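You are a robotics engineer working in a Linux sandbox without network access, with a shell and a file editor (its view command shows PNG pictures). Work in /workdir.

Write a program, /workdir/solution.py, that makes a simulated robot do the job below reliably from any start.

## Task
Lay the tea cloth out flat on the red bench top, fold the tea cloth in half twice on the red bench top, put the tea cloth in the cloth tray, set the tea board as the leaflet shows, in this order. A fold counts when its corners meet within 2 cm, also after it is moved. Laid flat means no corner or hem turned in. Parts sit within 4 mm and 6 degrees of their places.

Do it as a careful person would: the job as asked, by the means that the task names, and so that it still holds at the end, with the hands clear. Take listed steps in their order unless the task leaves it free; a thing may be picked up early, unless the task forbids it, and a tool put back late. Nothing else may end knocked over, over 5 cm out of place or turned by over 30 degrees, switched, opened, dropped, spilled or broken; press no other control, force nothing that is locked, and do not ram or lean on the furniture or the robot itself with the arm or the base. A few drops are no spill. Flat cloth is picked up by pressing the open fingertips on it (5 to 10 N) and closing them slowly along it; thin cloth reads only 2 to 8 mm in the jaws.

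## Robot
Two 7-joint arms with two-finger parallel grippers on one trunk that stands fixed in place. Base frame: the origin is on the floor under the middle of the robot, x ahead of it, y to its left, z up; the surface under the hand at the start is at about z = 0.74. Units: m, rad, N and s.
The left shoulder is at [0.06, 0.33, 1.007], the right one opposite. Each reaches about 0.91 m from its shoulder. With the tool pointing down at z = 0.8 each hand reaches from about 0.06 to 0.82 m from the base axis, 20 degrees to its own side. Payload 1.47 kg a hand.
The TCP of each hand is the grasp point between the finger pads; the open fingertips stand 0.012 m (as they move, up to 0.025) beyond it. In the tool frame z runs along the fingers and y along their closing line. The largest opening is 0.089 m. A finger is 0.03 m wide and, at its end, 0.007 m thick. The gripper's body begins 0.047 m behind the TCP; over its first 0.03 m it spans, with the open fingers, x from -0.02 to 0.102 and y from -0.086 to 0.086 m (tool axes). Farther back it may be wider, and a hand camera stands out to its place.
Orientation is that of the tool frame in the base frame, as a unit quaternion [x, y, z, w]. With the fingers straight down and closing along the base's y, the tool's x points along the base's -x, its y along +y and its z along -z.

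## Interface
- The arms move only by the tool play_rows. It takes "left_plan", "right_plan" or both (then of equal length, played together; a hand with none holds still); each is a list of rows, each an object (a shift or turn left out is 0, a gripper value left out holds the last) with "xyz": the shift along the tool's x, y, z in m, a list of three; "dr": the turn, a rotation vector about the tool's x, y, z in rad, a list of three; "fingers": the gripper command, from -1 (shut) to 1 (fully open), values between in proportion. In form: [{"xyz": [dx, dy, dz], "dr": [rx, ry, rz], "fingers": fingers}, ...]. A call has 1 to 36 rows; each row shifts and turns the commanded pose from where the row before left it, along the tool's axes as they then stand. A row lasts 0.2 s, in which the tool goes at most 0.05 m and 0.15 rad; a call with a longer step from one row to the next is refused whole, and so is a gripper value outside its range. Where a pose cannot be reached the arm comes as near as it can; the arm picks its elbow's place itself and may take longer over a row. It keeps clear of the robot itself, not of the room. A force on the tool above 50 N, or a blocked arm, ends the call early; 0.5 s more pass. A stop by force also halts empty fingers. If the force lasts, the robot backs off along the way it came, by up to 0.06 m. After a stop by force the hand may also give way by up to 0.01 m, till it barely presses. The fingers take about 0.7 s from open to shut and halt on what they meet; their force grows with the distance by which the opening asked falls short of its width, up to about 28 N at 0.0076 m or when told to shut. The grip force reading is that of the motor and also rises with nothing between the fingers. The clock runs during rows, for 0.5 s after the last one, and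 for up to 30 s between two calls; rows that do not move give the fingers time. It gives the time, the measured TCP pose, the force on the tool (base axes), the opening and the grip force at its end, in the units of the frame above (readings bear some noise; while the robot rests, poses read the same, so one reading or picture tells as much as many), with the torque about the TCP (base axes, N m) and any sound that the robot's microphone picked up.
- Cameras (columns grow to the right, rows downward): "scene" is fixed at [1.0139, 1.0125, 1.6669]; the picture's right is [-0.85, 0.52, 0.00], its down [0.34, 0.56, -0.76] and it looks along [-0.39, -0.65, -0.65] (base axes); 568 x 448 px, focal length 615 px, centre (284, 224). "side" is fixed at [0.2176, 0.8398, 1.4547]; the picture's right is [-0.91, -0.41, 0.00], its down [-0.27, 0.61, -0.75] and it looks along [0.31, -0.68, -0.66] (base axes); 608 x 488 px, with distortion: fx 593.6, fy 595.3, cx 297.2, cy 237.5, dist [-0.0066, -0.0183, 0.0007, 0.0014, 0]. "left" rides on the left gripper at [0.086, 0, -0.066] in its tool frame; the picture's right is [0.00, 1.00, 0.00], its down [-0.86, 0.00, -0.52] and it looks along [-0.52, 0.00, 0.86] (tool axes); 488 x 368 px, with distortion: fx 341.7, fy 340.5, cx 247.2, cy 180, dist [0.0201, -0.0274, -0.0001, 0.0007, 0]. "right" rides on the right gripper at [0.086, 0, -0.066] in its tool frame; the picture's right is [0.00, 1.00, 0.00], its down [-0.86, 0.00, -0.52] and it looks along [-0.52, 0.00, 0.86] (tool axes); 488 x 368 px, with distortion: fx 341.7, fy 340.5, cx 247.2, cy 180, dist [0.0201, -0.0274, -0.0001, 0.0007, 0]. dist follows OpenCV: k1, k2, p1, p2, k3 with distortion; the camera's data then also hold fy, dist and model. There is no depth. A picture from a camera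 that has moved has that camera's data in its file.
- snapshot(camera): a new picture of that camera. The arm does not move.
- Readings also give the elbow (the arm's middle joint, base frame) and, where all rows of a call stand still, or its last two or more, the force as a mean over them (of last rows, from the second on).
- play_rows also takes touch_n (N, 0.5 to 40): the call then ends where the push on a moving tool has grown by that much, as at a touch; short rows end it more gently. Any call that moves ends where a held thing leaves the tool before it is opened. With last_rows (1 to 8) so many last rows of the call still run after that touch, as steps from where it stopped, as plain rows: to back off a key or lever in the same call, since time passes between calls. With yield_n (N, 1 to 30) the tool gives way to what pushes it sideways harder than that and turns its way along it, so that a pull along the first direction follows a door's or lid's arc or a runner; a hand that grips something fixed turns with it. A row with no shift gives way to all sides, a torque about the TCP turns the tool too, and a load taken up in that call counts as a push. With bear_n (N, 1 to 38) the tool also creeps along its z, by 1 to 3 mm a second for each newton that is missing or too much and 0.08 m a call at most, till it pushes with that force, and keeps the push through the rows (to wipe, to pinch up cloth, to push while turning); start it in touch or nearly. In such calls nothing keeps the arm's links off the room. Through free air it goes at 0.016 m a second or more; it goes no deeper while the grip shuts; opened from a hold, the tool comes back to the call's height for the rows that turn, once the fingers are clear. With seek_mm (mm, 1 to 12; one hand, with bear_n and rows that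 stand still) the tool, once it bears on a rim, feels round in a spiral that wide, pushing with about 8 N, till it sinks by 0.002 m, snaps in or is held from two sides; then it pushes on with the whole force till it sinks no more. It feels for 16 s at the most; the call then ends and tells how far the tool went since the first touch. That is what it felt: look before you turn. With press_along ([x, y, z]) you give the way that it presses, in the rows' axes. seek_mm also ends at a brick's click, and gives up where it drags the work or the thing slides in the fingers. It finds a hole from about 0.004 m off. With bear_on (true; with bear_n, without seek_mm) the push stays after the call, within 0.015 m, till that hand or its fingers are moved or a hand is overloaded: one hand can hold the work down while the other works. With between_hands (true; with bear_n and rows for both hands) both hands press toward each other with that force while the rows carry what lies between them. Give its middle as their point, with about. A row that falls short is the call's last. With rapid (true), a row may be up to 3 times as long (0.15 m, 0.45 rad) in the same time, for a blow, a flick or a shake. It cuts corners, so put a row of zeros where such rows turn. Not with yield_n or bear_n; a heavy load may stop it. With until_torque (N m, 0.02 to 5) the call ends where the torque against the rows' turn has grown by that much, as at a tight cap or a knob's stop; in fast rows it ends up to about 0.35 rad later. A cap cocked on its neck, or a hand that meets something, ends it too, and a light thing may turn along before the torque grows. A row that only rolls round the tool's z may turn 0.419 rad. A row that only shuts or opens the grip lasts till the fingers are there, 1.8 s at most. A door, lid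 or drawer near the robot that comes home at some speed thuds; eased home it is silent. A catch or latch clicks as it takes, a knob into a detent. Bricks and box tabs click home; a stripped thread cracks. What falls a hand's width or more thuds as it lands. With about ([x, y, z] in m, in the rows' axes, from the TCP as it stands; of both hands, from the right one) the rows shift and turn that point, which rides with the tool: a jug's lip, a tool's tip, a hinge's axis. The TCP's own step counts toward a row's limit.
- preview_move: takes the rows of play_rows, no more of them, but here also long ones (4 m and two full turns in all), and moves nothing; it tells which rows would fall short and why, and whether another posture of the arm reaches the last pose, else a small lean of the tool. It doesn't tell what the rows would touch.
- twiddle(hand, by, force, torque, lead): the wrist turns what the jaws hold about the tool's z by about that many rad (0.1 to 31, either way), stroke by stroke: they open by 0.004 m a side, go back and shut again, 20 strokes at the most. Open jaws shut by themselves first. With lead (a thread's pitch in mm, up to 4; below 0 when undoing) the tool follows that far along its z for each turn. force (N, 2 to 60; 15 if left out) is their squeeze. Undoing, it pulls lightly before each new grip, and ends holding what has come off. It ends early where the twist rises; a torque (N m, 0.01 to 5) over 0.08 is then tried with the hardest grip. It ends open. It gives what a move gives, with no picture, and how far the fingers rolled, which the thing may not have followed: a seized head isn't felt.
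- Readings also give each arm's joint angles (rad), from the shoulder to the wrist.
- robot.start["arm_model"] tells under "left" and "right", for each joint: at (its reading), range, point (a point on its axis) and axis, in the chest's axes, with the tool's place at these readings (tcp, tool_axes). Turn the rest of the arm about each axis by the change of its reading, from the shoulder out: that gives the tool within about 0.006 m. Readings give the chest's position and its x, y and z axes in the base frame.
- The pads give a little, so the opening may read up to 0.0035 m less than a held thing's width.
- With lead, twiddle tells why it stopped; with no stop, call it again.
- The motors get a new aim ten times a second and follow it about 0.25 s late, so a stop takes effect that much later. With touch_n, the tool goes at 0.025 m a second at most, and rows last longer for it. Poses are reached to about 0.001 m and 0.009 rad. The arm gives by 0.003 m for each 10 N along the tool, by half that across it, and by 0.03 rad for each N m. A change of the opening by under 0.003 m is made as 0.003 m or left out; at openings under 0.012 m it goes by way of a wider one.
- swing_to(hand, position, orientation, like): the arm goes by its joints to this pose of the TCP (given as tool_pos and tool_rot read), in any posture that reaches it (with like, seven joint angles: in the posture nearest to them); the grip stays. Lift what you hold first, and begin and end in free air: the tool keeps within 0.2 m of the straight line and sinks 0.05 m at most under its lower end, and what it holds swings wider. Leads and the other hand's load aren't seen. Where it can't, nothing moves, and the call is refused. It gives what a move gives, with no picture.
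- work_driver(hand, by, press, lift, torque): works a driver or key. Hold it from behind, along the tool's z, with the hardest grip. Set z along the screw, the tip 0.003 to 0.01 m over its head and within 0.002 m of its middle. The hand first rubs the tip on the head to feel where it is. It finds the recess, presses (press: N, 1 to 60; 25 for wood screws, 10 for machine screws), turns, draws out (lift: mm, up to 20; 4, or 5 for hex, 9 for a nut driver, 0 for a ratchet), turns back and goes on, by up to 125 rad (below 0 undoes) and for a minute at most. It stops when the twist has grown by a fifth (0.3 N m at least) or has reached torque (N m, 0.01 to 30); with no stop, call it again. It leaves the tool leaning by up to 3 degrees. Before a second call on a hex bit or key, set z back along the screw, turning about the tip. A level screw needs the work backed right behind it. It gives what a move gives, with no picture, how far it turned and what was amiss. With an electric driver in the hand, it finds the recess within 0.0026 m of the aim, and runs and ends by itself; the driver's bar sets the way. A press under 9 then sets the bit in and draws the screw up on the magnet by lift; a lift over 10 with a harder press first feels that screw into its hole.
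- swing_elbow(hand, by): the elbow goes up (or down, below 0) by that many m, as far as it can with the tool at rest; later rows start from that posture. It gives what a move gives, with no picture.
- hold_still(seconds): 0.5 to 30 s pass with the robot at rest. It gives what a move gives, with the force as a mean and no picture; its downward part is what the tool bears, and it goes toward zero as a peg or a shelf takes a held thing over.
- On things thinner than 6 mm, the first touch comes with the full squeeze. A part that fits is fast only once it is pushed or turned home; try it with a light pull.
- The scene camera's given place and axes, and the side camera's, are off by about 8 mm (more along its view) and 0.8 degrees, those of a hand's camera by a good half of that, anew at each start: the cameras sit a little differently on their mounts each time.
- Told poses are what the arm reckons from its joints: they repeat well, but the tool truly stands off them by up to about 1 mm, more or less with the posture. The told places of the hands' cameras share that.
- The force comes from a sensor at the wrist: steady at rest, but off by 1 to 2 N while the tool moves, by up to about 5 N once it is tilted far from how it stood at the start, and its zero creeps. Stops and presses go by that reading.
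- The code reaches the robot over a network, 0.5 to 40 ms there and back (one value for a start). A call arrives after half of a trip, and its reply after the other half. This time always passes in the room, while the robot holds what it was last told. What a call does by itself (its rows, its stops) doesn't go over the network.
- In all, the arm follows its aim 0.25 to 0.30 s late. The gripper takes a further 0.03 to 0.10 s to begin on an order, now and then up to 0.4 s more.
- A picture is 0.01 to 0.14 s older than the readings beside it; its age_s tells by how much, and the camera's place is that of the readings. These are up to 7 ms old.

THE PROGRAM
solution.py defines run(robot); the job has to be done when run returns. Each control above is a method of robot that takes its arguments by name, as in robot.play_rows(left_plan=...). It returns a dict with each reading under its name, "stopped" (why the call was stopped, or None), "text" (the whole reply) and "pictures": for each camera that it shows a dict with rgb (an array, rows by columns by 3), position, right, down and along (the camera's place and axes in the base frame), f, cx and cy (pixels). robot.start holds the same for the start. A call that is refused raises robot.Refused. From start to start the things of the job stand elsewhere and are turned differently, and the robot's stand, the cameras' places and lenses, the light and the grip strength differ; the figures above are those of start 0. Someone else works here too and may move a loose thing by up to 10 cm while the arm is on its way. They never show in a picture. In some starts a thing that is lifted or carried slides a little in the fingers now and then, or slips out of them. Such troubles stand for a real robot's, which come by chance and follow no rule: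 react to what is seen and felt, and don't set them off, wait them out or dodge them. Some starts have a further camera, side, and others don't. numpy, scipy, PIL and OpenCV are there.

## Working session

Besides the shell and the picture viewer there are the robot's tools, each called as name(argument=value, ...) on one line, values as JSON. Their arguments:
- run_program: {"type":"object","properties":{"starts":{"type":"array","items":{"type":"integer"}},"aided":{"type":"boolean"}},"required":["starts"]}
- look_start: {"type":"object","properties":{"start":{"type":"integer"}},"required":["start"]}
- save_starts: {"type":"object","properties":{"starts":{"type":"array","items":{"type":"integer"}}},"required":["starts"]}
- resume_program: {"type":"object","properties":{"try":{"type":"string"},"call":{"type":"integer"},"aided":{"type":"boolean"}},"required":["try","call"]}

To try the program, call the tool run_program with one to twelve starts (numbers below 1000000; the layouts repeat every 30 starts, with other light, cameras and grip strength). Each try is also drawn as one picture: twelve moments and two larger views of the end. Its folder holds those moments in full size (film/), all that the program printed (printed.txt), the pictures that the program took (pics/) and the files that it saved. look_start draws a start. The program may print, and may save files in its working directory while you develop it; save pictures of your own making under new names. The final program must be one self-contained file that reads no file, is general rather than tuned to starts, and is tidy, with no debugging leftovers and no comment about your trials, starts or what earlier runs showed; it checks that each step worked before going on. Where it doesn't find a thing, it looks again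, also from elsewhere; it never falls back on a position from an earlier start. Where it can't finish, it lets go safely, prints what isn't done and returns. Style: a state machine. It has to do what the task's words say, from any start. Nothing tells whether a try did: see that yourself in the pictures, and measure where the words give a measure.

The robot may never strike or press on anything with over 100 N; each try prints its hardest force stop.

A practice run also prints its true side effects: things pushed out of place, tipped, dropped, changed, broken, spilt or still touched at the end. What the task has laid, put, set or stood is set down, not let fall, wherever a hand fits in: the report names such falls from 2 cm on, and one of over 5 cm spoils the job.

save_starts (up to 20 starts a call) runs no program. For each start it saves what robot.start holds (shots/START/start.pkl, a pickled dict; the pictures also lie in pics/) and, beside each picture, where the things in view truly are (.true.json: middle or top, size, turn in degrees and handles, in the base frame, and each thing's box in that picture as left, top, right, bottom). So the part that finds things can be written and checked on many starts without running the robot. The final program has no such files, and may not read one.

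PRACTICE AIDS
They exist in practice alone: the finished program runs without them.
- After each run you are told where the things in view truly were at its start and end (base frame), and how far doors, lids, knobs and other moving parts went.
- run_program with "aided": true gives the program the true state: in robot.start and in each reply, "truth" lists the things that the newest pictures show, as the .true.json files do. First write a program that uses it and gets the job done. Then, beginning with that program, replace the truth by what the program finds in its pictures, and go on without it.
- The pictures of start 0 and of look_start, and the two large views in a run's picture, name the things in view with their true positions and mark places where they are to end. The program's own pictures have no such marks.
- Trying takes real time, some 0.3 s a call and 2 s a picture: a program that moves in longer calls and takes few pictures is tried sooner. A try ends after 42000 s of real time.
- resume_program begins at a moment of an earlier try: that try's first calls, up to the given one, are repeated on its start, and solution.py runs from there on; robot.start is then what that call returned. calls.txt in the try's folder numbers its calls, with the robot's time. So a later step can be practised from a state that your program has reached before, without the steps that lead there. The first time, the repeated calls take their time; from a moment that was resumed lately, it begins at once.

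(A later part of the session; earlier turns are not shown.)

```bash
cd /workdir; sed -n 1,400p dev/m_cloth.py
```

```text
CLOTH_SIDE = 0.295
SHUT_TIP = tip_length(0.003)
PLEAT = 0.055
HEM_INSET = 0.014
BLUNT = 0.0105
TOW_RANGE = 0.085


def tips_at(hand, xy, height, yaw, lean=(0, 0)):
    """The pose with the shut fingertips at a height over a place of the bench."""
    return pose_at(hand, above(xy, height), yaw, lean, beyond=SHUT_TIP)


def outline_of(mask, grid):
    """The edge of a region, anticlockwise, as points 2 mm apart."""
    found = cv2.findContours(mask.astype(np.uint8), cv2.RETR_EXTERNAL, cv2.CHAIN_APPROX_NONE)[0]
    edge = max(found, key=len)[:, 0, ::-1].astype(float)
    edge = grid.low + grid.cell * ndimage.gaussian_filter1d(edge, 1.5, axis=0, mode="wrap")
    edge = np.vstack([edge, edge[:1]])
    run = np.r_[0, np.cumsum(norm(np.diff(edge, axis=0)))]
    even = np.arange(0, run[-1], 0.002)
    edge = np.c_[np.interp(even, run, edge[:, 0]), np.interp(even, run, edge[:, 1])]
    return edge if cv2.contourArea(edge.astype(np.float32), True) > 0 else edge[::-1]


def fit_line(points):
    way = np.linalg.svd(points - points.mean(0), full_matrices=False)[2][0]
    return points.mean(0), way * np.sign(way @ (points[-1] - points[0]) + 1e-12)


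def crossing(first, second):
    (p, e), (q, f) = first, second
    return p + e * np.linalg.solve(np.c_[e, -f], q - p)[0]


Hem = namedtuple("Hem", "way length")
Corner = namedtuple("Corner", "at hems skew index")


def corners_of(edge):
    """The corners of an outline, with the straight edges that leave them."""
    ahead, behind = np.roll(edge, -9, 0) - edge, np.roll(edge, 9, 0) - edge
    bend = np.arctan2(ahead[:, 0] * behind[:, 1] - ahead[:, 1] * behind[:, 0], (ahead * behind).sum(1)) % (2 * PI)
    corners = []
    for i in np.flatnonzero((bend == ndimage.minimum_filter1d(bend, 15, mode="wrap")) & (bend < 2.3)):
        lines, hems = [], []
        for way in (1, -1):
            points = edge[(i + way * np.arange(160)) % len(edge)]
            count = 10
            while count < 159:
                sag = (points[3:count + 1] - points[3]) @ across(unit(points[count + 1] - points[3]))
                if abs(sag).max() > 0.003 + 0.00005 * count:
                    break
                count += 1
            lines.append(fit_line(points[3:min(count, 36)]))
            hems.append(Hem(lines[-1][1], count * 0.002))
        angle = np.arccos(np.clip(hems[0].way @ hems[1].way, -1, 1))
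        if 0.5 < angle < 2.3:
            tip = crossing(*lines)
            corners.append(Corner(tip if norm(tip - edge[i]) < 0.008 else edge[i], hems, abs(angle - PI / 2), i))
    return corners


def quad_of(edge):
    """The four corners that the straight sides of a roughly rectangular outline make."""
    box = cv2.boxPoints(cv2.minAreaRect((edge * 1000).astype(np.float32))) / 1000
    lines = []
    for p, q in zip(box, np.roll(box, -1, 0)):
        along, off = (edge - p) @ unit(q - p) / norm(q - p), abs((edge - p) @ across(unit(q - p)))
        points = edge[(along > 0.1) & (along < 0.9) & (off < 0.03)]
        lines.append(fit_line(points if len(points) >= 10 else np.array([p, q])))
    return np.array([crossing(lines[i - 1], lines[i]) for i in range(4)])


def cloth_cells(view, grid, level):
    image, shown = view.plan(grid, BENCH_Z + level, view.tints())
    mask = shown & (image[..., 0] > 0.3) & (image[..., 1] > -0.17) & (image[..., 2] > -0.9)
    return ndimage.binary_opening(ndimage.binary_closing(mask, iterations=2))


def grain_along(edge, light, mask, grid):
    """For each point of an outline, whether the check runs along it (1), as at a hem, or on the bias (-1)."""
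    dx, dy = np.gradient(cv2.GaussianBlur(light, (0, 0), 1.0))
    slope = (dx + 1j * dy) * ndimage.binary_erosion(mask, iterations=3)
    weave = slope ** 4 / (abs(slope) ** 2 + 1e-9)
    real, imaginary, strength = (grid.sample(ndimage.gaussian_filter(layer, 0.01 / grid.cell), edge)
                                 for layer in (weave.real, weave.imag, abs(weave)))
    ways = (np.roll(edge, -5, 0) - np.roll(edge, 5, 0)) @ [1, 1j]
    return ((real + 1j * imaginary) * (abs(ways) / ways) ** 4).real / (strength + 1e-9)


class Sight:
    """The cloth as it lies in a picture."""

    def __init__(self, view, grid, allowed, level):
        image, shown = view.plan(grid, BENCH_Z + level)
        mask = largest(ndimage.binary_fill_holes(cloth_cells(view, grid, level) & allowed))
        self.area = mask.sum() * grid.cell ** 2
        if self.area < 0.004:
            raise Trouble("the cloth is not in view")
        self.edge = outline_of(mask, grid)
        self.grain = grain_along(self.edge, np.log(image[..., 0] + np.float32(10)), mask, grid)
        self.centre = grid.points()[mask].mean(0)
        depth = ndimage.distance_transform_edt(mask)
        self.core = grid.points()[depth > 0.8 * depth.max()]
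        self.inner = grid.points()[depth > min(0.028 / grid.cell, 0.8 * depth.max())]
        room = ndimage.distance_transform_edt(shown & allowed) * grid.cell
        self.corners = [c for c in corners_of(self.edge) if grid.sample(room, c.at) > 0.004]
        self.quad = quad_of(self.edge)
        self.sides = norm(self.quad - np.roll(self.quad, 1, 0))
        self.middles = (self.quad + np.roll(self.quad, 1, 0)) / 2
        self.tips, self.cuts = map(np.array, zip(*[self.corner_near(i) for i in range(4)]))

    def corner_near(self, i):
        """Where the hems at a corner of the quad meet, and how far short of that the cloth ends."""
        corner = self.quad[i]
        out = unit(unit(corner - self.quad[i - 1]) + unit(corner - self.quad[i - 3]))
        at = np.argmax(self.edge @ out)
        lines = [fit_line(self.edge[(at + way * np.arange(14, 34)) % len(self.edge)]) for way in (1, -1)]
        if abs(lines[0][1] @ lines[1][1]) > 0.6:
            return corner, max((corner - self.edge[at]) @ out, 0.02)
        tip = crossing(*lines)
        return tip, (tip - self.edge[at]) @ out

    def dent(self):
        """How far the outline falls back from the quad, away from its corners."""
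        inward = np.array([(self.edge - p) @ across(unit(q - p)) for p, q in zip(self.quad, np.roll(self.quad, -1, 0))])
        return abs(inward).min(0)[norm(self.edge[:, None] - self.quad).min(1) > 0.02].max()

    def open_share(self):
        return self.area / CLOTH_SIDE ** 2

    def is_flat(self):
        return self.open_share() > 0.97 and self.sides.min() > 0.285 and self.cuts.max() < BLUNT and self.dent() < 0.008

    def is_stack(self):
        return 0.12 < self.sides.min() and self.sides.max() < 0.175 and self.dent() < 0.02

    def best_hem(self):
        """The two corners that most likely end a whole hem, or None."""
        best = (-np.inf, None)
        for i, p in enumerate(self.corners):
            for q in self.corners[:i]:
                length, way = norm(q.at - p.at), unit(q.at - p.at)
                if 0.24 < length < 0.315 and min(max(h.way @ way for h in p.hems), max(-h.way @ way for h in q.hems)) > 0.9:
                    score = sum(min(h.length, 0.15) for h in p.hems + q.hems) - 0.5 * (p.skew + q.skew) - 8 * max(0.288 - length, 0)
                    best = max(best, (score, (p, q)), key=lambda option: option[0])
        return best[1]

    def corner_pairs(self):
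        """Pairs of corners that a slack hem may join, the likelier ones first."""
        pairs = []
        for p, q in permutations(self.corners, 2):
            path = np.roll(self.edge, -p.index, 0)[:(q.index - p.index) % len(self.edge) + 1]
            if len(path) < 165 and norm(q.at - p.at) > 0.11:
                sag = (path - p.at) @ across(unit(q.at - p.at))
                straight = sum(min(hem.length, 0.1) for hem in p.hems + q.hems)
                pairs.append((0.2 * (p.skew + q.skew) + 3 * sag.max() - straight, (p, q)))
        return [pair for _, pair in sorted(pairs, key=lambda option: option[0])]


def side_bearing(hand):
    """The way in which a hand faces the cloth that hangs from the other."""
    return -SIDE[hand] * (PI / 2 - 0.2)


def hanging_mask(view):
    """The cloth that hangs into a picture taken from the side."""
    image = view.tints()
    mask = (image[..., 0] > 0.25) & (image[..., 1] > -0.15) & (view.clear > 0)
    return ndimage.binary_opening(ndimage.binary_closing(mask, iterations=2))


def hung_at(pose, offsets):
    """Where points of a hanging cloth are, given from the fingertips and turning with the hand."""
    return pose[:3] + SHUT_TIP * rotation(pose)[:, 2] + offsets @ Rot.from_euler("z", pose[3]).as_matrix().T


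def tip_from_views(views, clear):
    """The low point of a hanging cloth at which most pictures show a tip before the clear bench."""
    cells = np.mgrid[-0.14:0.14:0.004, -0.14:0.14:0.004, 0.012:0.13:0.004].reshape(3, -1).T
    offsets = cells - [0, 0, hung_at(views[-1][1], np.zeros(3))[2] - BENCH_Z]
    votes = np.zeros(len(cells))
    for view, pose in views:
        mask = hanging_mask(view)
        under = cv2.dilate(np.roll(mask, 1, 0).astype(np.uint8), np.ones((10, 21), np.uint8), anchor=(10, 9))
        tips = np.argwhere(mask & (under == 0))[:, ::-1]
        tips = tips[clear(view.ground(tips, BENCH_Z))] if len(tips) else tips
        pixels = view.project(hung_at(pose, offsets))
        if len(tips):
            votes += np.exp(-spatial.KDTree(tips).query(pixels, distance_upper_bound=30)[0] ** 2 / 200)
        votes -= np.minimum(lookup(ndimage.distance_transform_edt(~mask & (view.clear > 0)), pixels) / 20, 1) ** 2
    best = np.argmax(np.where(votes > 1.3, votes - 20 * cells[:, 2], -np.inf))
    dbg(log, "votes", votes[best], cells[best])
    return offsets[best] if votes[best] > 1.3 else None


def lay_track(length, drag):
    """How far a hand still has to go, and its height, as it lays down what hangs from it."""
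    arc = [(1.0, 1.0, 1.0), (0.66, 0.79, 0.5), (0.24, 0.39, 0.3), (0.06, 0.16, 0.2)]
    return ([(length + drag + 0.025, length + 0.025)]
            + [(length * far + drag * share, length * high) for far, high, share in arc] + [(0, 0.01)])


class Cloth:
    """Looks at the cloth, pinches it and lets it go."""

    def __init__(self, arms, bench):
        self.arms, self.bench = arms, bench
        self.inward = {}

    def look(self, hand, at, distance=0.5, level=0.002, within=None):
        grid = Grid(at - 0.3, at + 0.3, 0.0015)
        self.arms.move({hand: view_pose(above(at - [0.06 * distance, 0], 0), distance, PI, hand=hand)}, width=OPEN)
        view = self.arms.view(hand)
        sight = Sight(view, grid, within.distance(grid.points()) < 0.04 if within else self.bench.open_cells(grid), level)
        dbg(show_sight, self, view, sight, grid)
        return sight

    def retire(self, hands):
        self.arms.shift(hands, [0, 0, 0.1])
        self.arms.park(hands)

    def holds(self, hand):
        return 0.0006 < self.arms.width(hand) < 0.012

    def let_go(self):
        """Lays down whatever hangs from the hands, and takes them away."""
        arms, zone = self.arms, self.bench.zone
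        holders = [hand for hand in HANDS if self.holds(hand) and arms.tip(hand)[2] > BENCH_Z + 0.04]
        away = [hand for hand in HANDS if hand not in holders and norm(arms.pose(hand)[:3] - arms.rest[hand][:3]) > 0.03]
        for hand in away:
            arms.grip([hand], np.clip(arms.width(hand) + 0.02, 0.05, OPEN))
        for hand in sorted(away, key=lambda hand: -arms.pose(hand)[0]):
            arms.shift([hand], [0, 0, max(BENCH_Z + 0.16 - arms.pose(hand)[2], 0)], step=0.02, rapid=False)
            arms.park([hand])
        if holders:
            arms.move({hand: [tips_at(hand, zone + [far, SIDE[hand] * 0.1], high, arms.pose(hand)[3])
                              for far, high in ((0.05, 0.3), (0.02, 0.15), (-0.1, 0.03))] for hand in holders}, step=0.03, rapid=False)
            arms.grip(holders, 0.05)
            arms.shift(holders, [0, 0, 0.05], step=0.02, rapid=False)
            self.retire(holders)

    def grip_yaw(self, hand, place, way, turn=None):
        """The yaw for jaws that close along a way; with a turn, they are to lay out the cloth afterwards."""
        ends = [] if turn is None else [self.bench.zone + [x, SIDE[hand] * 0.15] for x in (-0.15, 0.15)]
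        changes = np.array([0] + [turn + easy_yaw(hand, place) - easy_yaw(hand, end) for end in ends])

        def cost(yaw):
            strain = abs(twist(hand, place, yaw) + changes).max()
            facing = heading(yaw + (turn or 0))
            distances, heights = self.bench.surroundings(place - 0.09 * heading(yaw))
            return (max(strain, 2.2) + 10 * max(strain - 2.8, 0) + max(facing[1] * SIDE[hand], 0) + 0.05 * facing[0]
                    + 100 * max(0.045 - distances[heights > 0.07].min(), 0))
        return min((angle_of(way) + PI / 2, angle_of(way) - PI / 2), key=cost)

    def strain(self, places, yaws):
        """How hard it is for both hands to work at these places at once."""
        gap = min(arm_gap({hand: tips_at(hand, places[hand], z, yaws[hand]) for hand in HANDS}) for z in (0, 0.12))
        return 10 * sum(max(reach(hand, places[hand]) - 0.66, 0) for hand in HANDS) + 100 * max(0.01 - gap, 0)

    def pinch(self, grips, width, lead=1.0, lift=0.025):
        """Gathers a pleat. Each hand's grip is the place of its outer finger, the way to its inner
        finger and its yaw; with a lead of 1 the inner finger stays put, with 0 both move alike."""
        arms = self.arms
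        ways = {}
        for hand, (place, inward, yaw) in grips.items():
            middle = place + inward * (width / 2 + 0.0035)
            ways[hand] = [pose_at(hand, above(middle, z), yaw, beyond=tip_length(width)) for z in (0.12, 0.035)]
        arms.move(ways, width=width)
        for hand in grips:
            arms.shift([hand], [0, 0, BENCH_Z - 0.008 - arms.tip(hand)[2]], step=0.005, touch_n=3)
        self.inward.update({hand: rotation(arms.pose(hand)).T @ np.r_[grips[hand][1], 0] for hand in grips})
        self.slide_jaws(grips, np.r_[np.arange(width, 0.0125, -0.006), 0], lead, 9)
        arms.shift(grips, [0, 0, lift], step=0.0125)
        dbg(st, arms, "held", grips)
        if not all(self.holds(hand) for hand in grips):
            raise Trouble("the pinch holds no cloth")

    def slide_jaws(self, hands, widths, lead, force):
        plans = {hand: [{}, {}] + [{"fingers": finger_command(new), "xyz": (self.inward[hand] * lead * (old - new) / 2).tolist()}
                                   for old, new in zip(widths, widths[1:])] + [{}] for hand in hands}
        self.arms.play(plans, bear_n=force)

    def unpinch(self, hands, width=PLEAT, lead=1.0, floor=0.002):
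        """Presses the pleats down and draws them out again."""
        arms = self.arms
        arms.move({hand: arms.pose(hand) + [0, 0, BENCH_Z + floor - arms.tip(hand)[2], 0, 0, 0] for hand in hands}, step=0.01)
        self.slide_jaws(hands, np.r_[0.003, np.arange(0.012, width + 0.008, 0.006)], lead, 6)
        arms.shift(hands, [0, 0, 0.04], step=0.02, rapid=False)

    def slip_off(self, hand, width, *then):
        """Opens a hand a little and draws it back along its fingers."""
        arms = self.arms
        arms.grip([hand], width)
        pose = arms.pose(hand)
        arms.move({hand: [pose - np.r_[0.033 * rotation(pose)[:, 2], 0, 0, 0], *then]}, step=0.02)


class Spreader(Cloth):
    """Gets the cloth to lie flat."""

    def take_up(self, sight, turn):
        """Takes the cloth by the top of a heap, or else by a pleat, and lifts it. Returns the hand."""
        arms = self.arms
        place = sight.core[np.argmax(sight.core @ heading(turn))]
        hand = "left" if reach("left", place) < max(reach("right", place), 0.62) else "right"
        arms.move({OTHER[hand]: arms.rest[OTHER[hand]]})
        if sight.open_share() < 0.6:
            arms.move({hand: [tips_at(hand, place, z, PI) for z in (0.13, 0.075)]}, width=0.04)
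            arms.move({hand: tips_at(hand, place, 0.02, PI)}, step=0.005, touch_n=2)
            arms.grip([hand], 0)
            dbg(st, arms, "ridge", [hand])
        if not self.holds(hand):
            self.pinch({hand: (place - [0, 0.03], heading(PI / 2), PI)}, 0.06, 0)
        arms.move({hand: [tips_at(hand, place, 0.42, PI), self.hang(hand, 0.42)]}, step=0.03)
        return hand

    def hang(self, holder, height, turn=0.0):
        """The pose in which a hand lets the cloth hang over the work place."""
        return tips_at(holder, self.bench.zone, height, easy_yaw(holder, self.bench.zone) + SIDE[holder] * turn)

    def hanging_tip(self, holder, height):
        """Turns the hanging cloth before the other hand's camera. Returns its lowest tip."""
        arms, viewer, zone = self.arms, OTHER[holder], self.bench.zone
        post = view_pose(above(zone, 0.1), 0.36, side_bearing(viewer), -0.55)
        plane = np.mgrid[-0.12:0.12:0.004, 0.004:0.1:0.004]
        plane = above(zone, 0) + plane[0, ..., None] * np.r_[across(heading(post[3])), 0] + plane[1, ..., None] * [0, 0, 1]
        for _ in range(5):
            arms.move({holder: self.hang(holder, height, 2.0), viewer: post})
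            view = arms.view(viewer, 0.8)
            cloth = lookup(hanging_mask(view), view.project(plane))
            lowest = plane[cloth][:, 2].min() - BENCH_Z if cloth.sum() > 20 else 0.145
            height = float(np.clip(height + 0.055 - lowest, 0.16, 0.47))
            if 0.006 < lowest < 0.1:
                break
        views = []
        for turn in np.linspace(2.0, -1.0, 6):
            arms.move({holder: self.hang(holder, height, turn)})
            views.append((arms.view(viewer, 0.6), arms.pose(holder)))
        tip = tip_from_views(views, lambda points: abs(points[:, :2] - zone).max(1) < 0.22)
        dbg(check_tip, self, views, tip)
        if tip is None:
            raise Trouble("no tip of the hanging cloth shows")
        return tip

    def take_tip(self, holder, tip):
        """The free hand takes a hanging tip from the side, and the holder lets go. Returns who holds."""
        arms, taker = self.arms, OTHER[holder]
        length = -tip[2]
        way = heading(side_bearing(taker))
        ahead = np.r_[way, 0]
        pose = min((self.hang(holder, length + 0.13, turn) for turn in np.linspace(-1.0, 2.2, 17)),
                   key=lambda pose: hung_at(pose, tip) @ ahead + 0.005 * heading(pose[3])[1] * SIDE[holder])
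        aim = hung_at(pose, tip) + [0, 0, 0.012]

        def sideways(point):
            return pose_at(taker, point, angle_of(way), way * (PI / 2 - 0.3), beyond=0.008)

        arms.move({holder: pose, taker: sideways(aim - 0.15 * ahead + [0, 0, 0.04])})
        arms.move({taker: sideways(aim - 0.06 * ahead)}, width=0.075)
        arms.move({taker: sideways(aim)}, step=0.02)
        arms.grip([taker], 0)
        dbg(st, arms, "air")
        if not self.holds(taker):
            arms.shift([taker], -0.15 * ahead + [0, 0, 0.04], width=OPEN)
            return holder
        span = max(0.75 * length, 0.1)
        arms.move({hand: tips_at(hand, self.bench.zone + [0, SIDE[hand] * span / 2], 0.4, -SIDE[hand] * PI / 2, [0, -SIDE[hand] * 0.45])
                   for hand in HANDS}, step=0.03)
        arms.grip([holder], OPEN)
        arms.shift([holder], [0, SIDE[holder] * 0.15, 0.03])
        return taker

    def look_past(self, holder):
        """Looks at the cloth with the free hand, and returns the corners that show."""
        corners = self.look(OTHER[holder], self.bench.zone - [0, SIDE[holder] * 0.03]).corners
        if not corners:
            raise Trouble("no corner of the cloth shows")
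        return corners

    def hoist(self, holder):
        self.arms.move({holder: self.hang(holder, 0.44), OTHER[holder]: self.arms.rest[OTHER[holder]]})
        if self.arms.askew(holder):
            self.arms.swing(holder, self.hang(holder, 0.44))
        if not self.holds(holder):
            raise Trouble("the cloth has left the hand")

    def lay_kite(self, holder, length, turn):
        """Lays down what hangs from one hand, so that its lowest corner trails flat. Returns that corner."""
        bench, side = self.bench, SIDE[holder]
        end = np.array([max(bench.zone[0] - 0.2, bench.near + 0.01), bench.zone[1] + side * 0.15])
        while reach(holder, end) < 0.29:
            end[0] += 0.005
        depth = min(bench.far - 0.04, bench.zone[0] + 0.2) - end[0]
        trail = heading(-side * max(np.arccos(min(depth / (length + 0.07), 1)), 0.5))
        poses = [tips_at(holder, end + trail * far, high, -side * (PI / 2 + turn)) for far, high in lay_track(length, 0.045)]
        self.hoist(holder)
        self.arms.move({holder: poses[0]})
        self.arms.move({holder: poses[1:]}, step=0.03)
```

```bash
cd /workdir; sed -n 401,800p dev/m_cloth.py
```

```text
        return max(self.look_past(holder), key=lambda corner: corner.at @ trail)

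    def pinch_hem(self, hand, corner, hem, width, skip=0.0):
        """Pinches along a hem while the other hand holds the cloth."""
        way, other = corner.hems[hem].way, corner.hems[1 - hem].way
        place = corner.at + way * (0.008 + skip) + HEM_INSET * unit(other - way * (other @ way))
        turn = wrap(PI / 2 - angle_of(SIDE[hand] * (place + way * width - self.arms.tip(OTHER[hand])[:2])))
        self.pinch({hand: (place, way, self.grip_yaw(hand, place, way, turn))}, width)

    def side_corner(self, holder):
        """The corner that lies a hem's length from a hand, and the number of that hem; or None."""
        held, found = self.arms.tip(holder)[:2], []
        for corner in self.look_past(holder):
            aims = [hem.way @ unit(held - corner.at) for hem in corner.hems]
            hem = int(np.argmax(aims))
            if (0.2 < norm(held - corner.at) < 0.325 and corner.skew < 0.35 and aims[hem] > 0.8
                    and corner.hems[hem].length > 0.07 and corner.hems[1 - hem].length > 0.025):
                found.append((corner, hem))
        return max(found, key=lambda option: option[0].at[0], default=None)

    def open_kite(self, holder, length, turn, least):
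        """From a hold on one corner, lays the cloth out by a second one. Returns whether that one showed.
        It goes on only if the trailing corner has a straight hem of the least length."""
        hand = OTHER[holder]
        corner = self.lay_kite(holder, length, turn)
        hem = int(corner.hems[1].length > corner.hems[0].length)
        dbg(log, "kite", turn, [h.length for h in corner.hems])
        if corner.hems[hem].length < least:
            return False
        self.pinch_hem(hand, corner, hem, 0.07, np.clip(corner.hems[hem].length - 0.085, 0, 0.05))
        self.lay_pair(1, 0.255, 0.42, holder)
        self.unpinch([hand])
        self.retire([hand])
        found = self.side_corner(holder)
        if not found:
            return False
        corner, hem = found
        self.pinch_hem(hand, corner, hem, PLEAT)
        self.lay_pair(-1, 0.29, 0.32, holder, SIDE[holder] * 0.04)
        self.arms.grip([holder], 0.05)
        self.retire([holder])
        self.unpinch([hand])
        self.retire([hand])
        return True

    def stretch(self, most):
        arms = self.arms
        apart = arms.tip("left") - arms.tip("right")
        arms.move({hand: arms.pose(hand) + np.r_[SIDE[hand] * unit(apart) * (most - norm(apart)) / 2, 0, 0, 0] for hand in HANDS},
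                  step=0.005, touch_n=1.5)
        dbg(log, "stretch", norm(apart), norm(arms.tip("left") - arms.tip("right")))
        return norm(arms.tip("left") - arms.tip("right"))

    def lay_pair(self, trail, length, most, holder=None, aside=0.0):
        """Lifts what both hands hold, squares it to the robot and lays it down, trailing to +x or -x.
        A holder has a corner, not a pleat."""
        arms, zone = self.arms, self.bench.zone
        apart = (arms.tip("left") - arms.tip("right"))[:2]
        middle = (arms.tip("left") + arms.tip("right"))[:2] / 2
        turn = wrap(PI / 2 - angle_of(apart))
        yaws = {hand: arms.pose(hand)[3] for hand in HANDS}
        turns = {hand: twist(hand, zone, -SIDE[hand] * PI / 2) - twist(hand, zone, yaws[hand]) if hand == holder else turn for hand in HANDS}

        def both(centre, high, span, done, lean):
            line = heading(angle_of(apart) + done * turn)
            return {hand: tips_at(hand, centre + SIDE[hand] * line * span / 2, high, yaws[hand] + done * turns[hand],
                                  -SIDE[hand] * lean * line) for hand in HANDS}

        def follow(stages, step):
            arms.move({hand: [stage[hand] for stage in stages] for hand in HANDS}, step=step)

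        def crowding(end):
            places = [end + [0, SIDE[hand] * (most - 0.04 + 0.1 * (hand != holder)) / 2] for hand in HANDS]
            return max(0.025 - self.bench.surroundings(places)[0].min(), 0)

        x = max(zone[0] - trail * (CLOTH_SIDE / 2 - HEM_INSET), 0.28)
        end = min((np.array([x, zone[1] + aside + shift]) for shift in (0, 0.02, -0.02, 0.04, -0.04, 0.06, -0.06)), key=crowding)
        room = self.bench.far - 0.03 - end[0] if trail > 0 else end[0] - 0.2
        track = lay_track(length, np.clip(room - length - 0.025, 0.01, 0.05))
        start, top = end + [trail * track[0][0], 0], track[0][1] + 0.02
        span = min(norm(apart) - 0.005, 0.29)
        lifted = middle + 0.6 * (zone - middle)
        follow([both(middle, 0.08, span, 0, 0.1), both(lifted, top, span, 0, 0.2)]
               + [both(lifted + done * (start - lifted), top, span, done, 0.2) for done in (0.25, 0.5, 0.75, 1)], 0.035)
        span = self.stretch(most) - 0.004
        follow([both(end + [trail * far, 0], high, span, 1, 0.2 * min(high / 0.1, 1)) for far, high in track[:-1]]
               + [both(end, 0.028, span, 1, 0), both(end, 0.006, span - 0.03, 1, 0)], 0.03)

    def drag(self, ways, width):
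        """Presses each hand on the cloth at the first of its poses, and takes it through the others."""
        arms = self.arms
        arms.move({hand: [way[0] + [0, 0, z, 0, 0, 0] for z in (0.14, 0.05)] for hand, way in ways.items()}, width=width)
        for hand in ways:
            arms.shift([hand], [0, 0, -0.063], step=0.005, touch_n=3)
        dbg(st, arms, "pressed", list(ways))
        if max(arms.tip(hand)[2] for hand in ways) > BENCH_Z + 0.025:
            raise Trouble("something hard lies under the cloth")
        arms.move({hand: way + np.array([0, 0, arms.pose(hand)[2] - way[0][2], 0, 0, 0]) for hand, way in ways.items()}, step=0.015, bear_n=5)
        dbg(st, arms, "drawn", list(ways))
        self.lift_off(list(ways))

    def lift_off(self, hands):
        """Takes hands off the cloth, slowly at first."""
        self.arms.nudge({hand: [np.array([0, 0, z]) for z in (0.0007,) * 5 + (0.01, 0.02)] for hand in hands})
        self.retire(hands)

    def slide_way(self, sight, points, way, most):
        """The poses, by hand, for sliding the cloth by the foremost of some points as far as there is room, and how far that is."""
        offsets = points - sight.centre
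        place = points[np.argmax(offsets @ way - 0.7 * abs(offsets @ across(way)))]
        runs = np.linspace(0, most, int(most / 0.02) + 2)
        outlines = sight.edge[::8] + runs[:, None, None] * way
        room = np.minimum(self.bench.surroundings(outlines)[0].min(-1), self.bench.inset(outlines))
        free = (room > np.minimum(room[0] - 0.002, 0.008)).all(1)
        options = []
        for hand, turn in product(HANDS, (0, 0.8, -0.8, 1.5, -1.5)):
            places = place + runs[:, None] * way
            poses = np.array([tips_at(hand, at, 0.003, easy_yaw(hand, places.mean(0)) + turn) for at in places])
            gaps = self.bench.gaps(poses, 0.03)
            count = max(np.argmin(np.r_[free & (gaps > 0.007) & (abs(reach(hand, places) - 0.505) < 0.225), False]), 1)
            options.append((runs[count - 1] + min(gaps[:count].min(), 0.02) - 0.05 * abs(reach(hand, places).mean() - 0.47) - 0.003 * abs(turn),
                            {hand: poses[:count]}, runs[count - 1]))
        return max(options, key=lambda option: option[0])[1:]

    def slide_heap(self, sight):
        """Slides the cloth as it lies to the work place. Returns whether the way was free."""
        by = self.bench.zone - sight.centre
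        ways, run = self.slide_way(sight, sight.core, unit(by), norm(by))
        dbg(log, "slide", by, run)
        if run > 0.03:
            self.drag(ways, 0.03)
        return run > 0.03

    def shift_heap(self, sight):
        """Slides the cloth away from what stands by it, or else lifts it away."""
        bench = self.bench
        options = [(way, *self.slide_way(sight, sight.core, way, 0.16)) for way in FAN[::2]]
        _, ways, run = max(options, key=lambda option: 2 * option[2] - norm(sight.centre + option[2] * option[0] - bench.zone))
        dbg(log, "shift", run)
        if run > 0.07:
            self.drag(ways, 0.03)
            return
        places = bench.zone + np.mgrid[-0.1:0.11:0.02, -0.2:0.21:0.02].reshape(2, -1).T
        room = np.min([bench.surroundings(places)[0].min(-1), bench.inset(places), norm(places - sight.centre)], axis=0)
        hand = self.take_up(sight, 0)
        self.arms.move({hand: [tips_at(hand, places[np.argmax(room)], z, PI) for z in (0.42, 0.04)]}, step=0.03)
        self.arms.grip([hand], 0.05)
        self.arms.shift([hand], [0, 0, 0.05], step=0.02, rapid=False)
        self.retire([hand])

    def tow(self, sight, tried):
        """Slides the cloth away from a blunt corner or a short side, so that what is turned under rolls out.
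        It favours ways that were not tried lately, and returns the one it took, or None."""
        middle = sight.quad.mean(0)
        blunt = np.clip((sight.cuts - 0.006) / 0.012, 0, 1.5)
        short = np.clip((CLOTH_SIDE - norm(sight.middles - np.roll(sight.middles, 2, 0))) / 0.02, 0, 1.5)
        options = []
        for start, need in zip([*sight.quad, *sight.middles], [*blunt, *(short + 0.4 * (blunt + np.roll(blunt, 1)))]):
            way, off = unit(middle - start), sight.centre - self.bench.zone
            ways, run = self.slide_way(sight, sight.inner, way, np.sqrt(max(TOW_RANGE ** 2 - (off @ across(way)) ** 2, 0)) - off @ way)
            if run > 0.05:
                options.append(((need + 0.4) * min(run, 0.11) / (1 + 3 * sum(max(way @ old - 0.5, 0) * 2 for old in tried)), way, ways, run))
        if not options:
            return None
        _, way, ways, run = max(options, key=lambda option: option[0])
        dbg(log, "tow", way, run, list(ways), "blunt", blunt, "short", short)
        self.drag(ways, 0.03)
        return way

    def draw_ways(self, left, right, body):
        """The cost and each hand's poses for drawing two corners apart and square to the robot, in the work place."""
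        left, right = (corner.at + 0.02 * unit(corner.hems[0].way + corner.hems[1].way) for corner in (left, right))
        middle, turn = (left + right) / 2, wrap(PI / 2 - angle_of(left - right))
        end = self.bench.zone + [0.11 * np.sign(across(left - right) @ (body - middle)), 0]
        shares = np.linspace(0, 1, 7)
        spans = np.maximum(np.interp(shares, [0, 0.4, 1], [0, 0.24, 0.275]), norm(left - right))

        def way(hand, offset):
            poses = []
            for share, span in zip(shares, spans):
                inward = -SIDE[hand] * turned(unit(left - right), share * turn)
                spot, yaw = middle + share * (end - middle) - inward * span / 2, angle_of(inward) + offset
                lean = tips_at(hand, spot, 0, yaw, np.interp(span, [0.17, 0.26], [0.3, 0.01]) * inward)[4:]
                poses.append(tips_at(hand, spot + 0.027 * lean, 0.003, yaw, lean))
            twists = np.unwrap([twist(hand, pose, pose[3]) for pose in poses])
            return (0.3 * abs(offset) + 10 * max(abs(twists).max() - 2.6, 0) + 5 * max(norm(poses[0][4:]) - 0.5, 0)
                    + 1000 * max(0.012 - self.bench.gaps(poses, 0.014).min(), 0)), np.array(poses)

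        costs, ways = zip(*[min((way(hand, offset) for offset in np.linspace(-1.5, 1.5, 7)), key=lambda option: option[0]) for hand in HANDS])
        gap = min(arm_gap(dict(zip(HANDS, poses))) for poses in zip(*ways))
        return sum(costs) + 0.5 * abs(turn) + 300 * max(-gap, 0), dict(zip(HANDS, ways))

    def draw_hem(self, sight):
        """Presses on two corners and draws the hem between them straight. Returns whether it had room for that."""
        pairs = [sight.best_hem()] if sight.best_hem() else sight.corner_pairs()[:3]
        pairs = dbg(pick_pairs, self, sight, pairs)
        for pair in pairs:
            cost, ways = min((self.draw_ways(*ends, sight.centre) for ends in (pair, pair[::-1])), key=lambda option: option[0])
            dbg(log, "draw cost %.2f" % cost)
            if cost < 5:
                self.drag(ways, 0.014)
                return True
        return False

    def hem_grips(self, ends, body, skip):
        """How hard it is to pinch a hem near both its ends, the grips for that, and
        the way in which the cloth trails if it keeps the same face up."""
        options = []
        for left, right in (ends, ends[::-1]):
            line = unit(left - right)
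            turn = wrap(PI / 2 - angle_of(line))
            side = np.sign(across(line) @ (body - left))
            places = {hand: corner + side * HEM_INSET * across(line) - SIDE[hand] * skip * line for hand, corner in zip(HANDS, (left, right))}
            yaws = {hand: self.grip_yaw(hand, places[hand], line, turn) for hand in HANDS}
            grips = {hand: (places[hand], -SIDE[hand] * line, yaws[hand]) for hand in HANDS}
            options.append((0.5 * abs(turn) + self.strain({hand: places[hand] - SIDE[hand] * PLEAT * line for hand in HANDS}, yaws), grips, -side))
        dbg(log, "hem cost %.2f" % min(o[0] for o in options))
        return min(options, key=lambda option: option[0])

    def lay_anew(self, ends, body):
        """Takes the cloth by both ends of a hem and lays it out again."""
        _, grips, trail = self.hem_grips(ends, body, 0.008)
        self.pinch(grips, PLEAT)
        self.lay_pair(trail, 0.285, norm(self.arms.tip("left") - self.arms.tip("right")) + 0.03)
        self.unpinch(HANDS)
        self.retire(HANDS)

    def pull_apart(self, tips, cuts):
        """Holds the cloth down near the blunter of two opposite corners and draws out the other one.
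        Then the first hand goes outward, just clear of the cloth, and turns out a flap that may lie on top."""
        arms = self.arms
        insets = 0.035 + np.minimum(2 * np.maximum(cuts - 0.005, 0), 0.12)
        insets[np.argmin(cuts)] += 0.008
        options = []
        for order in ((0, 1), (1, 0)):
            ends = dict(zip(HANDS, order))
            outward = {hand: unit(tips[end] - tips[1 - end]) for hand, end in ends.items()}
            places = {hand: tips[end] - insets[end] * outward[hand] for hand, end in ends.items()}
            yaws = {hand: self.grip_yaw(hand, places[hand], outward[hand]) for hand in HANDS}
            options.append((self.strain(places, yaws) - outward["left"][1], ends, outward, places, yaws))
        _, ends, outward, places, yaws = min(options, key=lambda option: option[0])
        arms.move({hand: [tips_at(hand, places[hand], z, yaws[hand]) for z in (0.1, 0.025)] for hand in HANDS}, width=0.014)
        for hand in HANDS:
            arms.shift([hand], [0, 0, -0.033], step=0.005, touch_n=2)
        drawer = next(hand for hand in HANDS if ends[hand] == np.argmin(cuts))
        holder = OTHER[drawer]
        pull = np.clip(0.43 - norm(tips[0] - tips[1]), 0.014, 0.06)
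        count = int(pull / 0.006) + 1
        arms.nudge({hand: [np.zeros(3)] + [np.r_[outward[hand] * pull / count * (hand == drawer), 0]] * count for hand in HANDS}, bear_n=4)
        dbg(st, arms, "pulled")
        if cuts.max() > 0.008:
            count = int((insets[ends[holder]] + 0.012) / 0.008) + 1
            arms.nudge({holder: [np.array([0, 0, 0.001])] * 3 + [np.r_[0.008 * outward[holder], 0]] * count})
            dbg(st, arms, "swept", [holder])
        self.lift_off(HANDS)

    def smooth(self, sight, wide):
        """Draws out both diagonals, the one with the blunter corner last. With wide, it also sweeps where a side is short."""
        shortfall = CLOTH_SIDE - 0.008 - np.minimum(sight.sides, np.roll(sight.sides, -1))
        cuts = np.maximum(sight.cuts, np.minimum(0.7 * shortfall, 0.025) * wide)
        for i in sorted((0, 1), key=lambda i: cuts[i::2].max()):
            self.pull_apart(sight.tips[i::2], cuts[i::2])


class Folder(Cloth):
    """Folds the flat cloth and puts it away."""

    def fold_first(self, sight):
        """Lifts the middle line at both hems and lays the halves down together, keeping hold of it.
        Returns where the loose corners should lie."""
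        arms = self.arms
        ends = {hand: sight.middles[np.argmax(SIDE[hand] * sight.middles[:, 1])] for hand in HANDS}
        line = unit(ends["left"] - ends["right"])
        ends = {hand: ends[hand] - SIDE[hand] * 0.012 * line for hand in HANDS}
        way, todo = across(line), HANDS
        for aside in (0, 0.003, -0.003):
            self.pinch({hand: (ends[hand] + way * (aside - 0.0235), way, angle_of(-SIDE[hand] * line)) for hand in todo}, 0.04, 0, 0.01)
            todo = [hand for hand in todo if arms.width(hand) > 0.005]
            if not todo:
                break
            self.unpinch(todo, 0.04, 0)
        else:
            raise Trouble("the middle line does not come up cleanly")
        half = np.array([0, norm(ends["left"] - ends["right"]) / 2])
        track = lay_track(0.137, 0.03)
        ways = {}
        for hand in HANDS:
            lay = [tips_at(hand, self.bench.fold + SIDE[hand] * half - [far, 0], max(high, 0.02), -SIDE[hand] * PI / 2,
                           [-0.8 * (1 - (high - 0.01) / track[0][1]), 0]) for far, high in track]
            ways[hand] = [tips_at(hand, arms.tip(hand), 0.19, arms.pose(hand)[3]), lay[0] + [0, 0, 0.03, 0, 0, 0], *lay]
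        arms.move({hand: way[:3] for hand, way in ways.items()}, step=0.03)
        arms.wait(0.5)
        arms.move({hand: way[3:] for hand, way in ways.items()}, step=0.02)
        return self.bench.fold + np.array([[-0.129, -CLOTH_SIDE / 2], [-0.129, CLOTH_SIDE / 2]])

    def loose_corners(self, expected):
        """The loose corners at the right and the left end of the once-folded cloth."""
        corners = self.look("left", expected.mean(0) + [0.04, 0], 0.42).corners
        found = np.array([min([corner.at for corner in corners] + [place + 1], key=lambda at: norm(at - place)) for place in expected])
        dbg(log, "loose", found, "off", (found - expected) * 1000)
        if norm(found - expected).max() > 0.04:
            raise Trouble("the first fold is not clean")
        return found

    def fold_second(self, corners):
        """The left hand raises the fold, so that the right can take the short side by its faces and turn it over."""
        arms, chord, depth = self.arms, 0.074, 0.026
        self.slip_off("left", 0.016, tips_at("left", arms.tip("left") + [0.02, 0, 0], 0.12, -PI / 2))
        corners = self.loose_corners(corners)
        along = unit(corners[1] - corners[0])
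        back = -across(along)

        def at(a, b):
            return corners[0] + a * along + b * back

        def ridge(a, b, high, lean=0.4):
            return tips_at("left", at(a, b), high, angle_of(-along), -0.5 * along - lean * back)

        def side(a, high):
            return pose_at("right", above(at(a, 0.084), high), angle_of(-back) + 0.55, 0.8 * along, tip_length(0.04))

        arms.move({"left": ridge(0.117, 0.135, 0.14)}, width=0.045)
        arms.move({"right": tips_at("right", at(0.024, 0.107), 0.06, angle_of(along), -0.5 * back), "left": ridge(0.117, 0.135, 0.1)}, step=0.02)
        arms.move({"left": ridge(0.085, 0.11, 0.025)}, step=0.015)
        arms.grip(["left"], 0)
        dbg(st, arms, "ridge", ["left"])
        if not self.holds("left"):
            raise Trouble("the fold was missed")
        self.slip_off("right", 0.016, tips_at("right", at(-0.05, 0.13), 0.13, angle_of(along) + 0.3, 0.3 * along - 0.2 * back), side(-0.05, 0.1))
        arms.move({"left": ridge(0.091, 0.0975, 0.054)}, step=0.015)
        for low in (0.022, 0.018, 0.027):
            arms.move({"right": side(-0.04, 0.04)}, width=0.04)
            dbg(side_shot, arms, "right", "raised")
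            arms.move({"right": [side(-0.02, low), side(depth, low)]}, step=0.01)
            arms.grip(["right"], 0)
            dbg(st, arms, "side", ["right"])
            if arms.width("right") > min(arms.width("left"), 0.0025) - 0.00025:
                break
            arms.grip(["right"], 0.04)
            arms.move({"right": side(-0.02, low)}, step=0.01, rapid=False)
        else:
            raise Trouble("the short side was not taken whole")
        arms.move({"right": tips_at("right", at(depth, chord), 0.024, angle_of(-back), 0.7 * along), "left": ridge(0.077, 0.122, 0.018, 0.6)}, step=0.01)
        self.slip_off("left", 0.02, ridge(0.177, 0.14, 0.15, 0))
        corners = self.loose_corners(corners)
        along = unit(corners[1] - corners[0])
        back = -across(along)
        depth, chord = np.array([along, back]) @ (arms.tip("right")[:2] - corners[0]) + [0, 0.005]
        length = norm(corners[1] - corners[0]) + 0.45 * np.clip(0.033 - depth, -0.01, 0.025)
        dbg(log, "chord %.3f depth %.3f length %.3f" % (chord, depth, norm(corners[1] - corners[0])))
        arms.park(["left"])
        path = ((0.054, 0, 0.05, 0.4), (0.11, 0, 0.05, 0.2), (length - 0.09, 0, 0.04, 0.15), (length - 0.036, 0, 0.028, 0.15),
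                (length - 0.022, 0, 0.022, 0.05), (length - 0.011, 0, 0.018, -0.45))
        path = dbg(fold_path, path, length)
        way = [tips_at("right", at(a, chord + b), high, angle_of(-back), lean * along) for a, b, high, lean in path]
        arms.move({"right": way}, step=0.02)
        dbg(scene_spread, arms, "held")
        self.slip_off("right", 0.02, tips_at("right", at(length + 0.012, chord), 0.1, angle_of(-back)))
        self.retire(["right"])
        return at(0.75 * length, chord)

    def squeeze_edge(self, edge, way, yaw):
        """Takes all layers at an edge, with one finger on them and the other on the bench. Returns how far in it holds."""
        arms = self.arms
        for depth in (0.043, 0.05, 0.038):
            width = depth + 0.008
            middle = edge + way * (depth - width / 2)
            arms.move({"left": [pose_at("left", above(middle, z), yaw, 0.1 * way, tip_length(width)) for z in (0.08, 0.035)]}, width=width)
            arms.shift(["left"], [0, 0, BENCH_Z - 0.008 - arms.tip("left")[2]], step=0.005, touch_n=3)
            self.inward["left"] = rotation(arms.pose("left")).T @ np.r_[way, 0]
            self.slide_jaws(["left"], np.r_[np.arange(width, 0.0125, -0.004), 0], 1, 7)
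            dbg(st, arms, "shut", ["left"])
            arms.shift(["left"], [0, 0, 0.015], step=0.0075)
            dbg(st, arms, "edge", ["left"])
            if 0.0028 < arms.width("left") < 0.0085:
                return depth
            self.unpinch(["left"], width, 1, 0.004)
        raise Trouble("the grip does not hold all layers")

    def stow(self, sight):
        """Takes the folded cloth by the edge of its first fold and draws it over the bench and the tray's rim."""
        arms, bench = self.arms, self.bench
        tail, edge = sight.middles[np.argsort(sight.middles[:, 0])[[0, -1]]]
        ahead = unit(edge - tail)
        places, yaws = bench.tow_track(tail, angle_of(ahead))
        arms.move({"left": tips_at("left", edge, 0.14, yaws[0] + PI / 2)})
        depth = self.squeeze_edge(edge, -ahead, yaws[0] + PI / 2)
        ways = np.c_[np.cos(yaws), np.sin(yaws)]
        spots = places + ((arms.tip("left")[:2] - tail) @ ahead) * ways
        to_go = np.r_[np.cumsum(norm(np.diff(spots, axis=0))[::-1])[::-1], 0]
        heights, leans = dbg(stow_profile, to_go, np.interp(to_go, [0, 0.03, 0.09, 0.2, 0.26], [0.016, 0.026, 0.045, 0.05, 0.025]), 0 * to_go + 0.1)
        poses = [tips_at("left", spot, height, yaw + PI / 2, -lean * way) for spot, height, yaw, way, lean in zip(spots, heights, yaws, ways, leans)]
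        dbg(stow_moves, self, poses, to_go)
        dbg(st, arms, "in tray", ["left"])
        self.unpinch(["left"], depth + 0.004, 1, 0.009)
```

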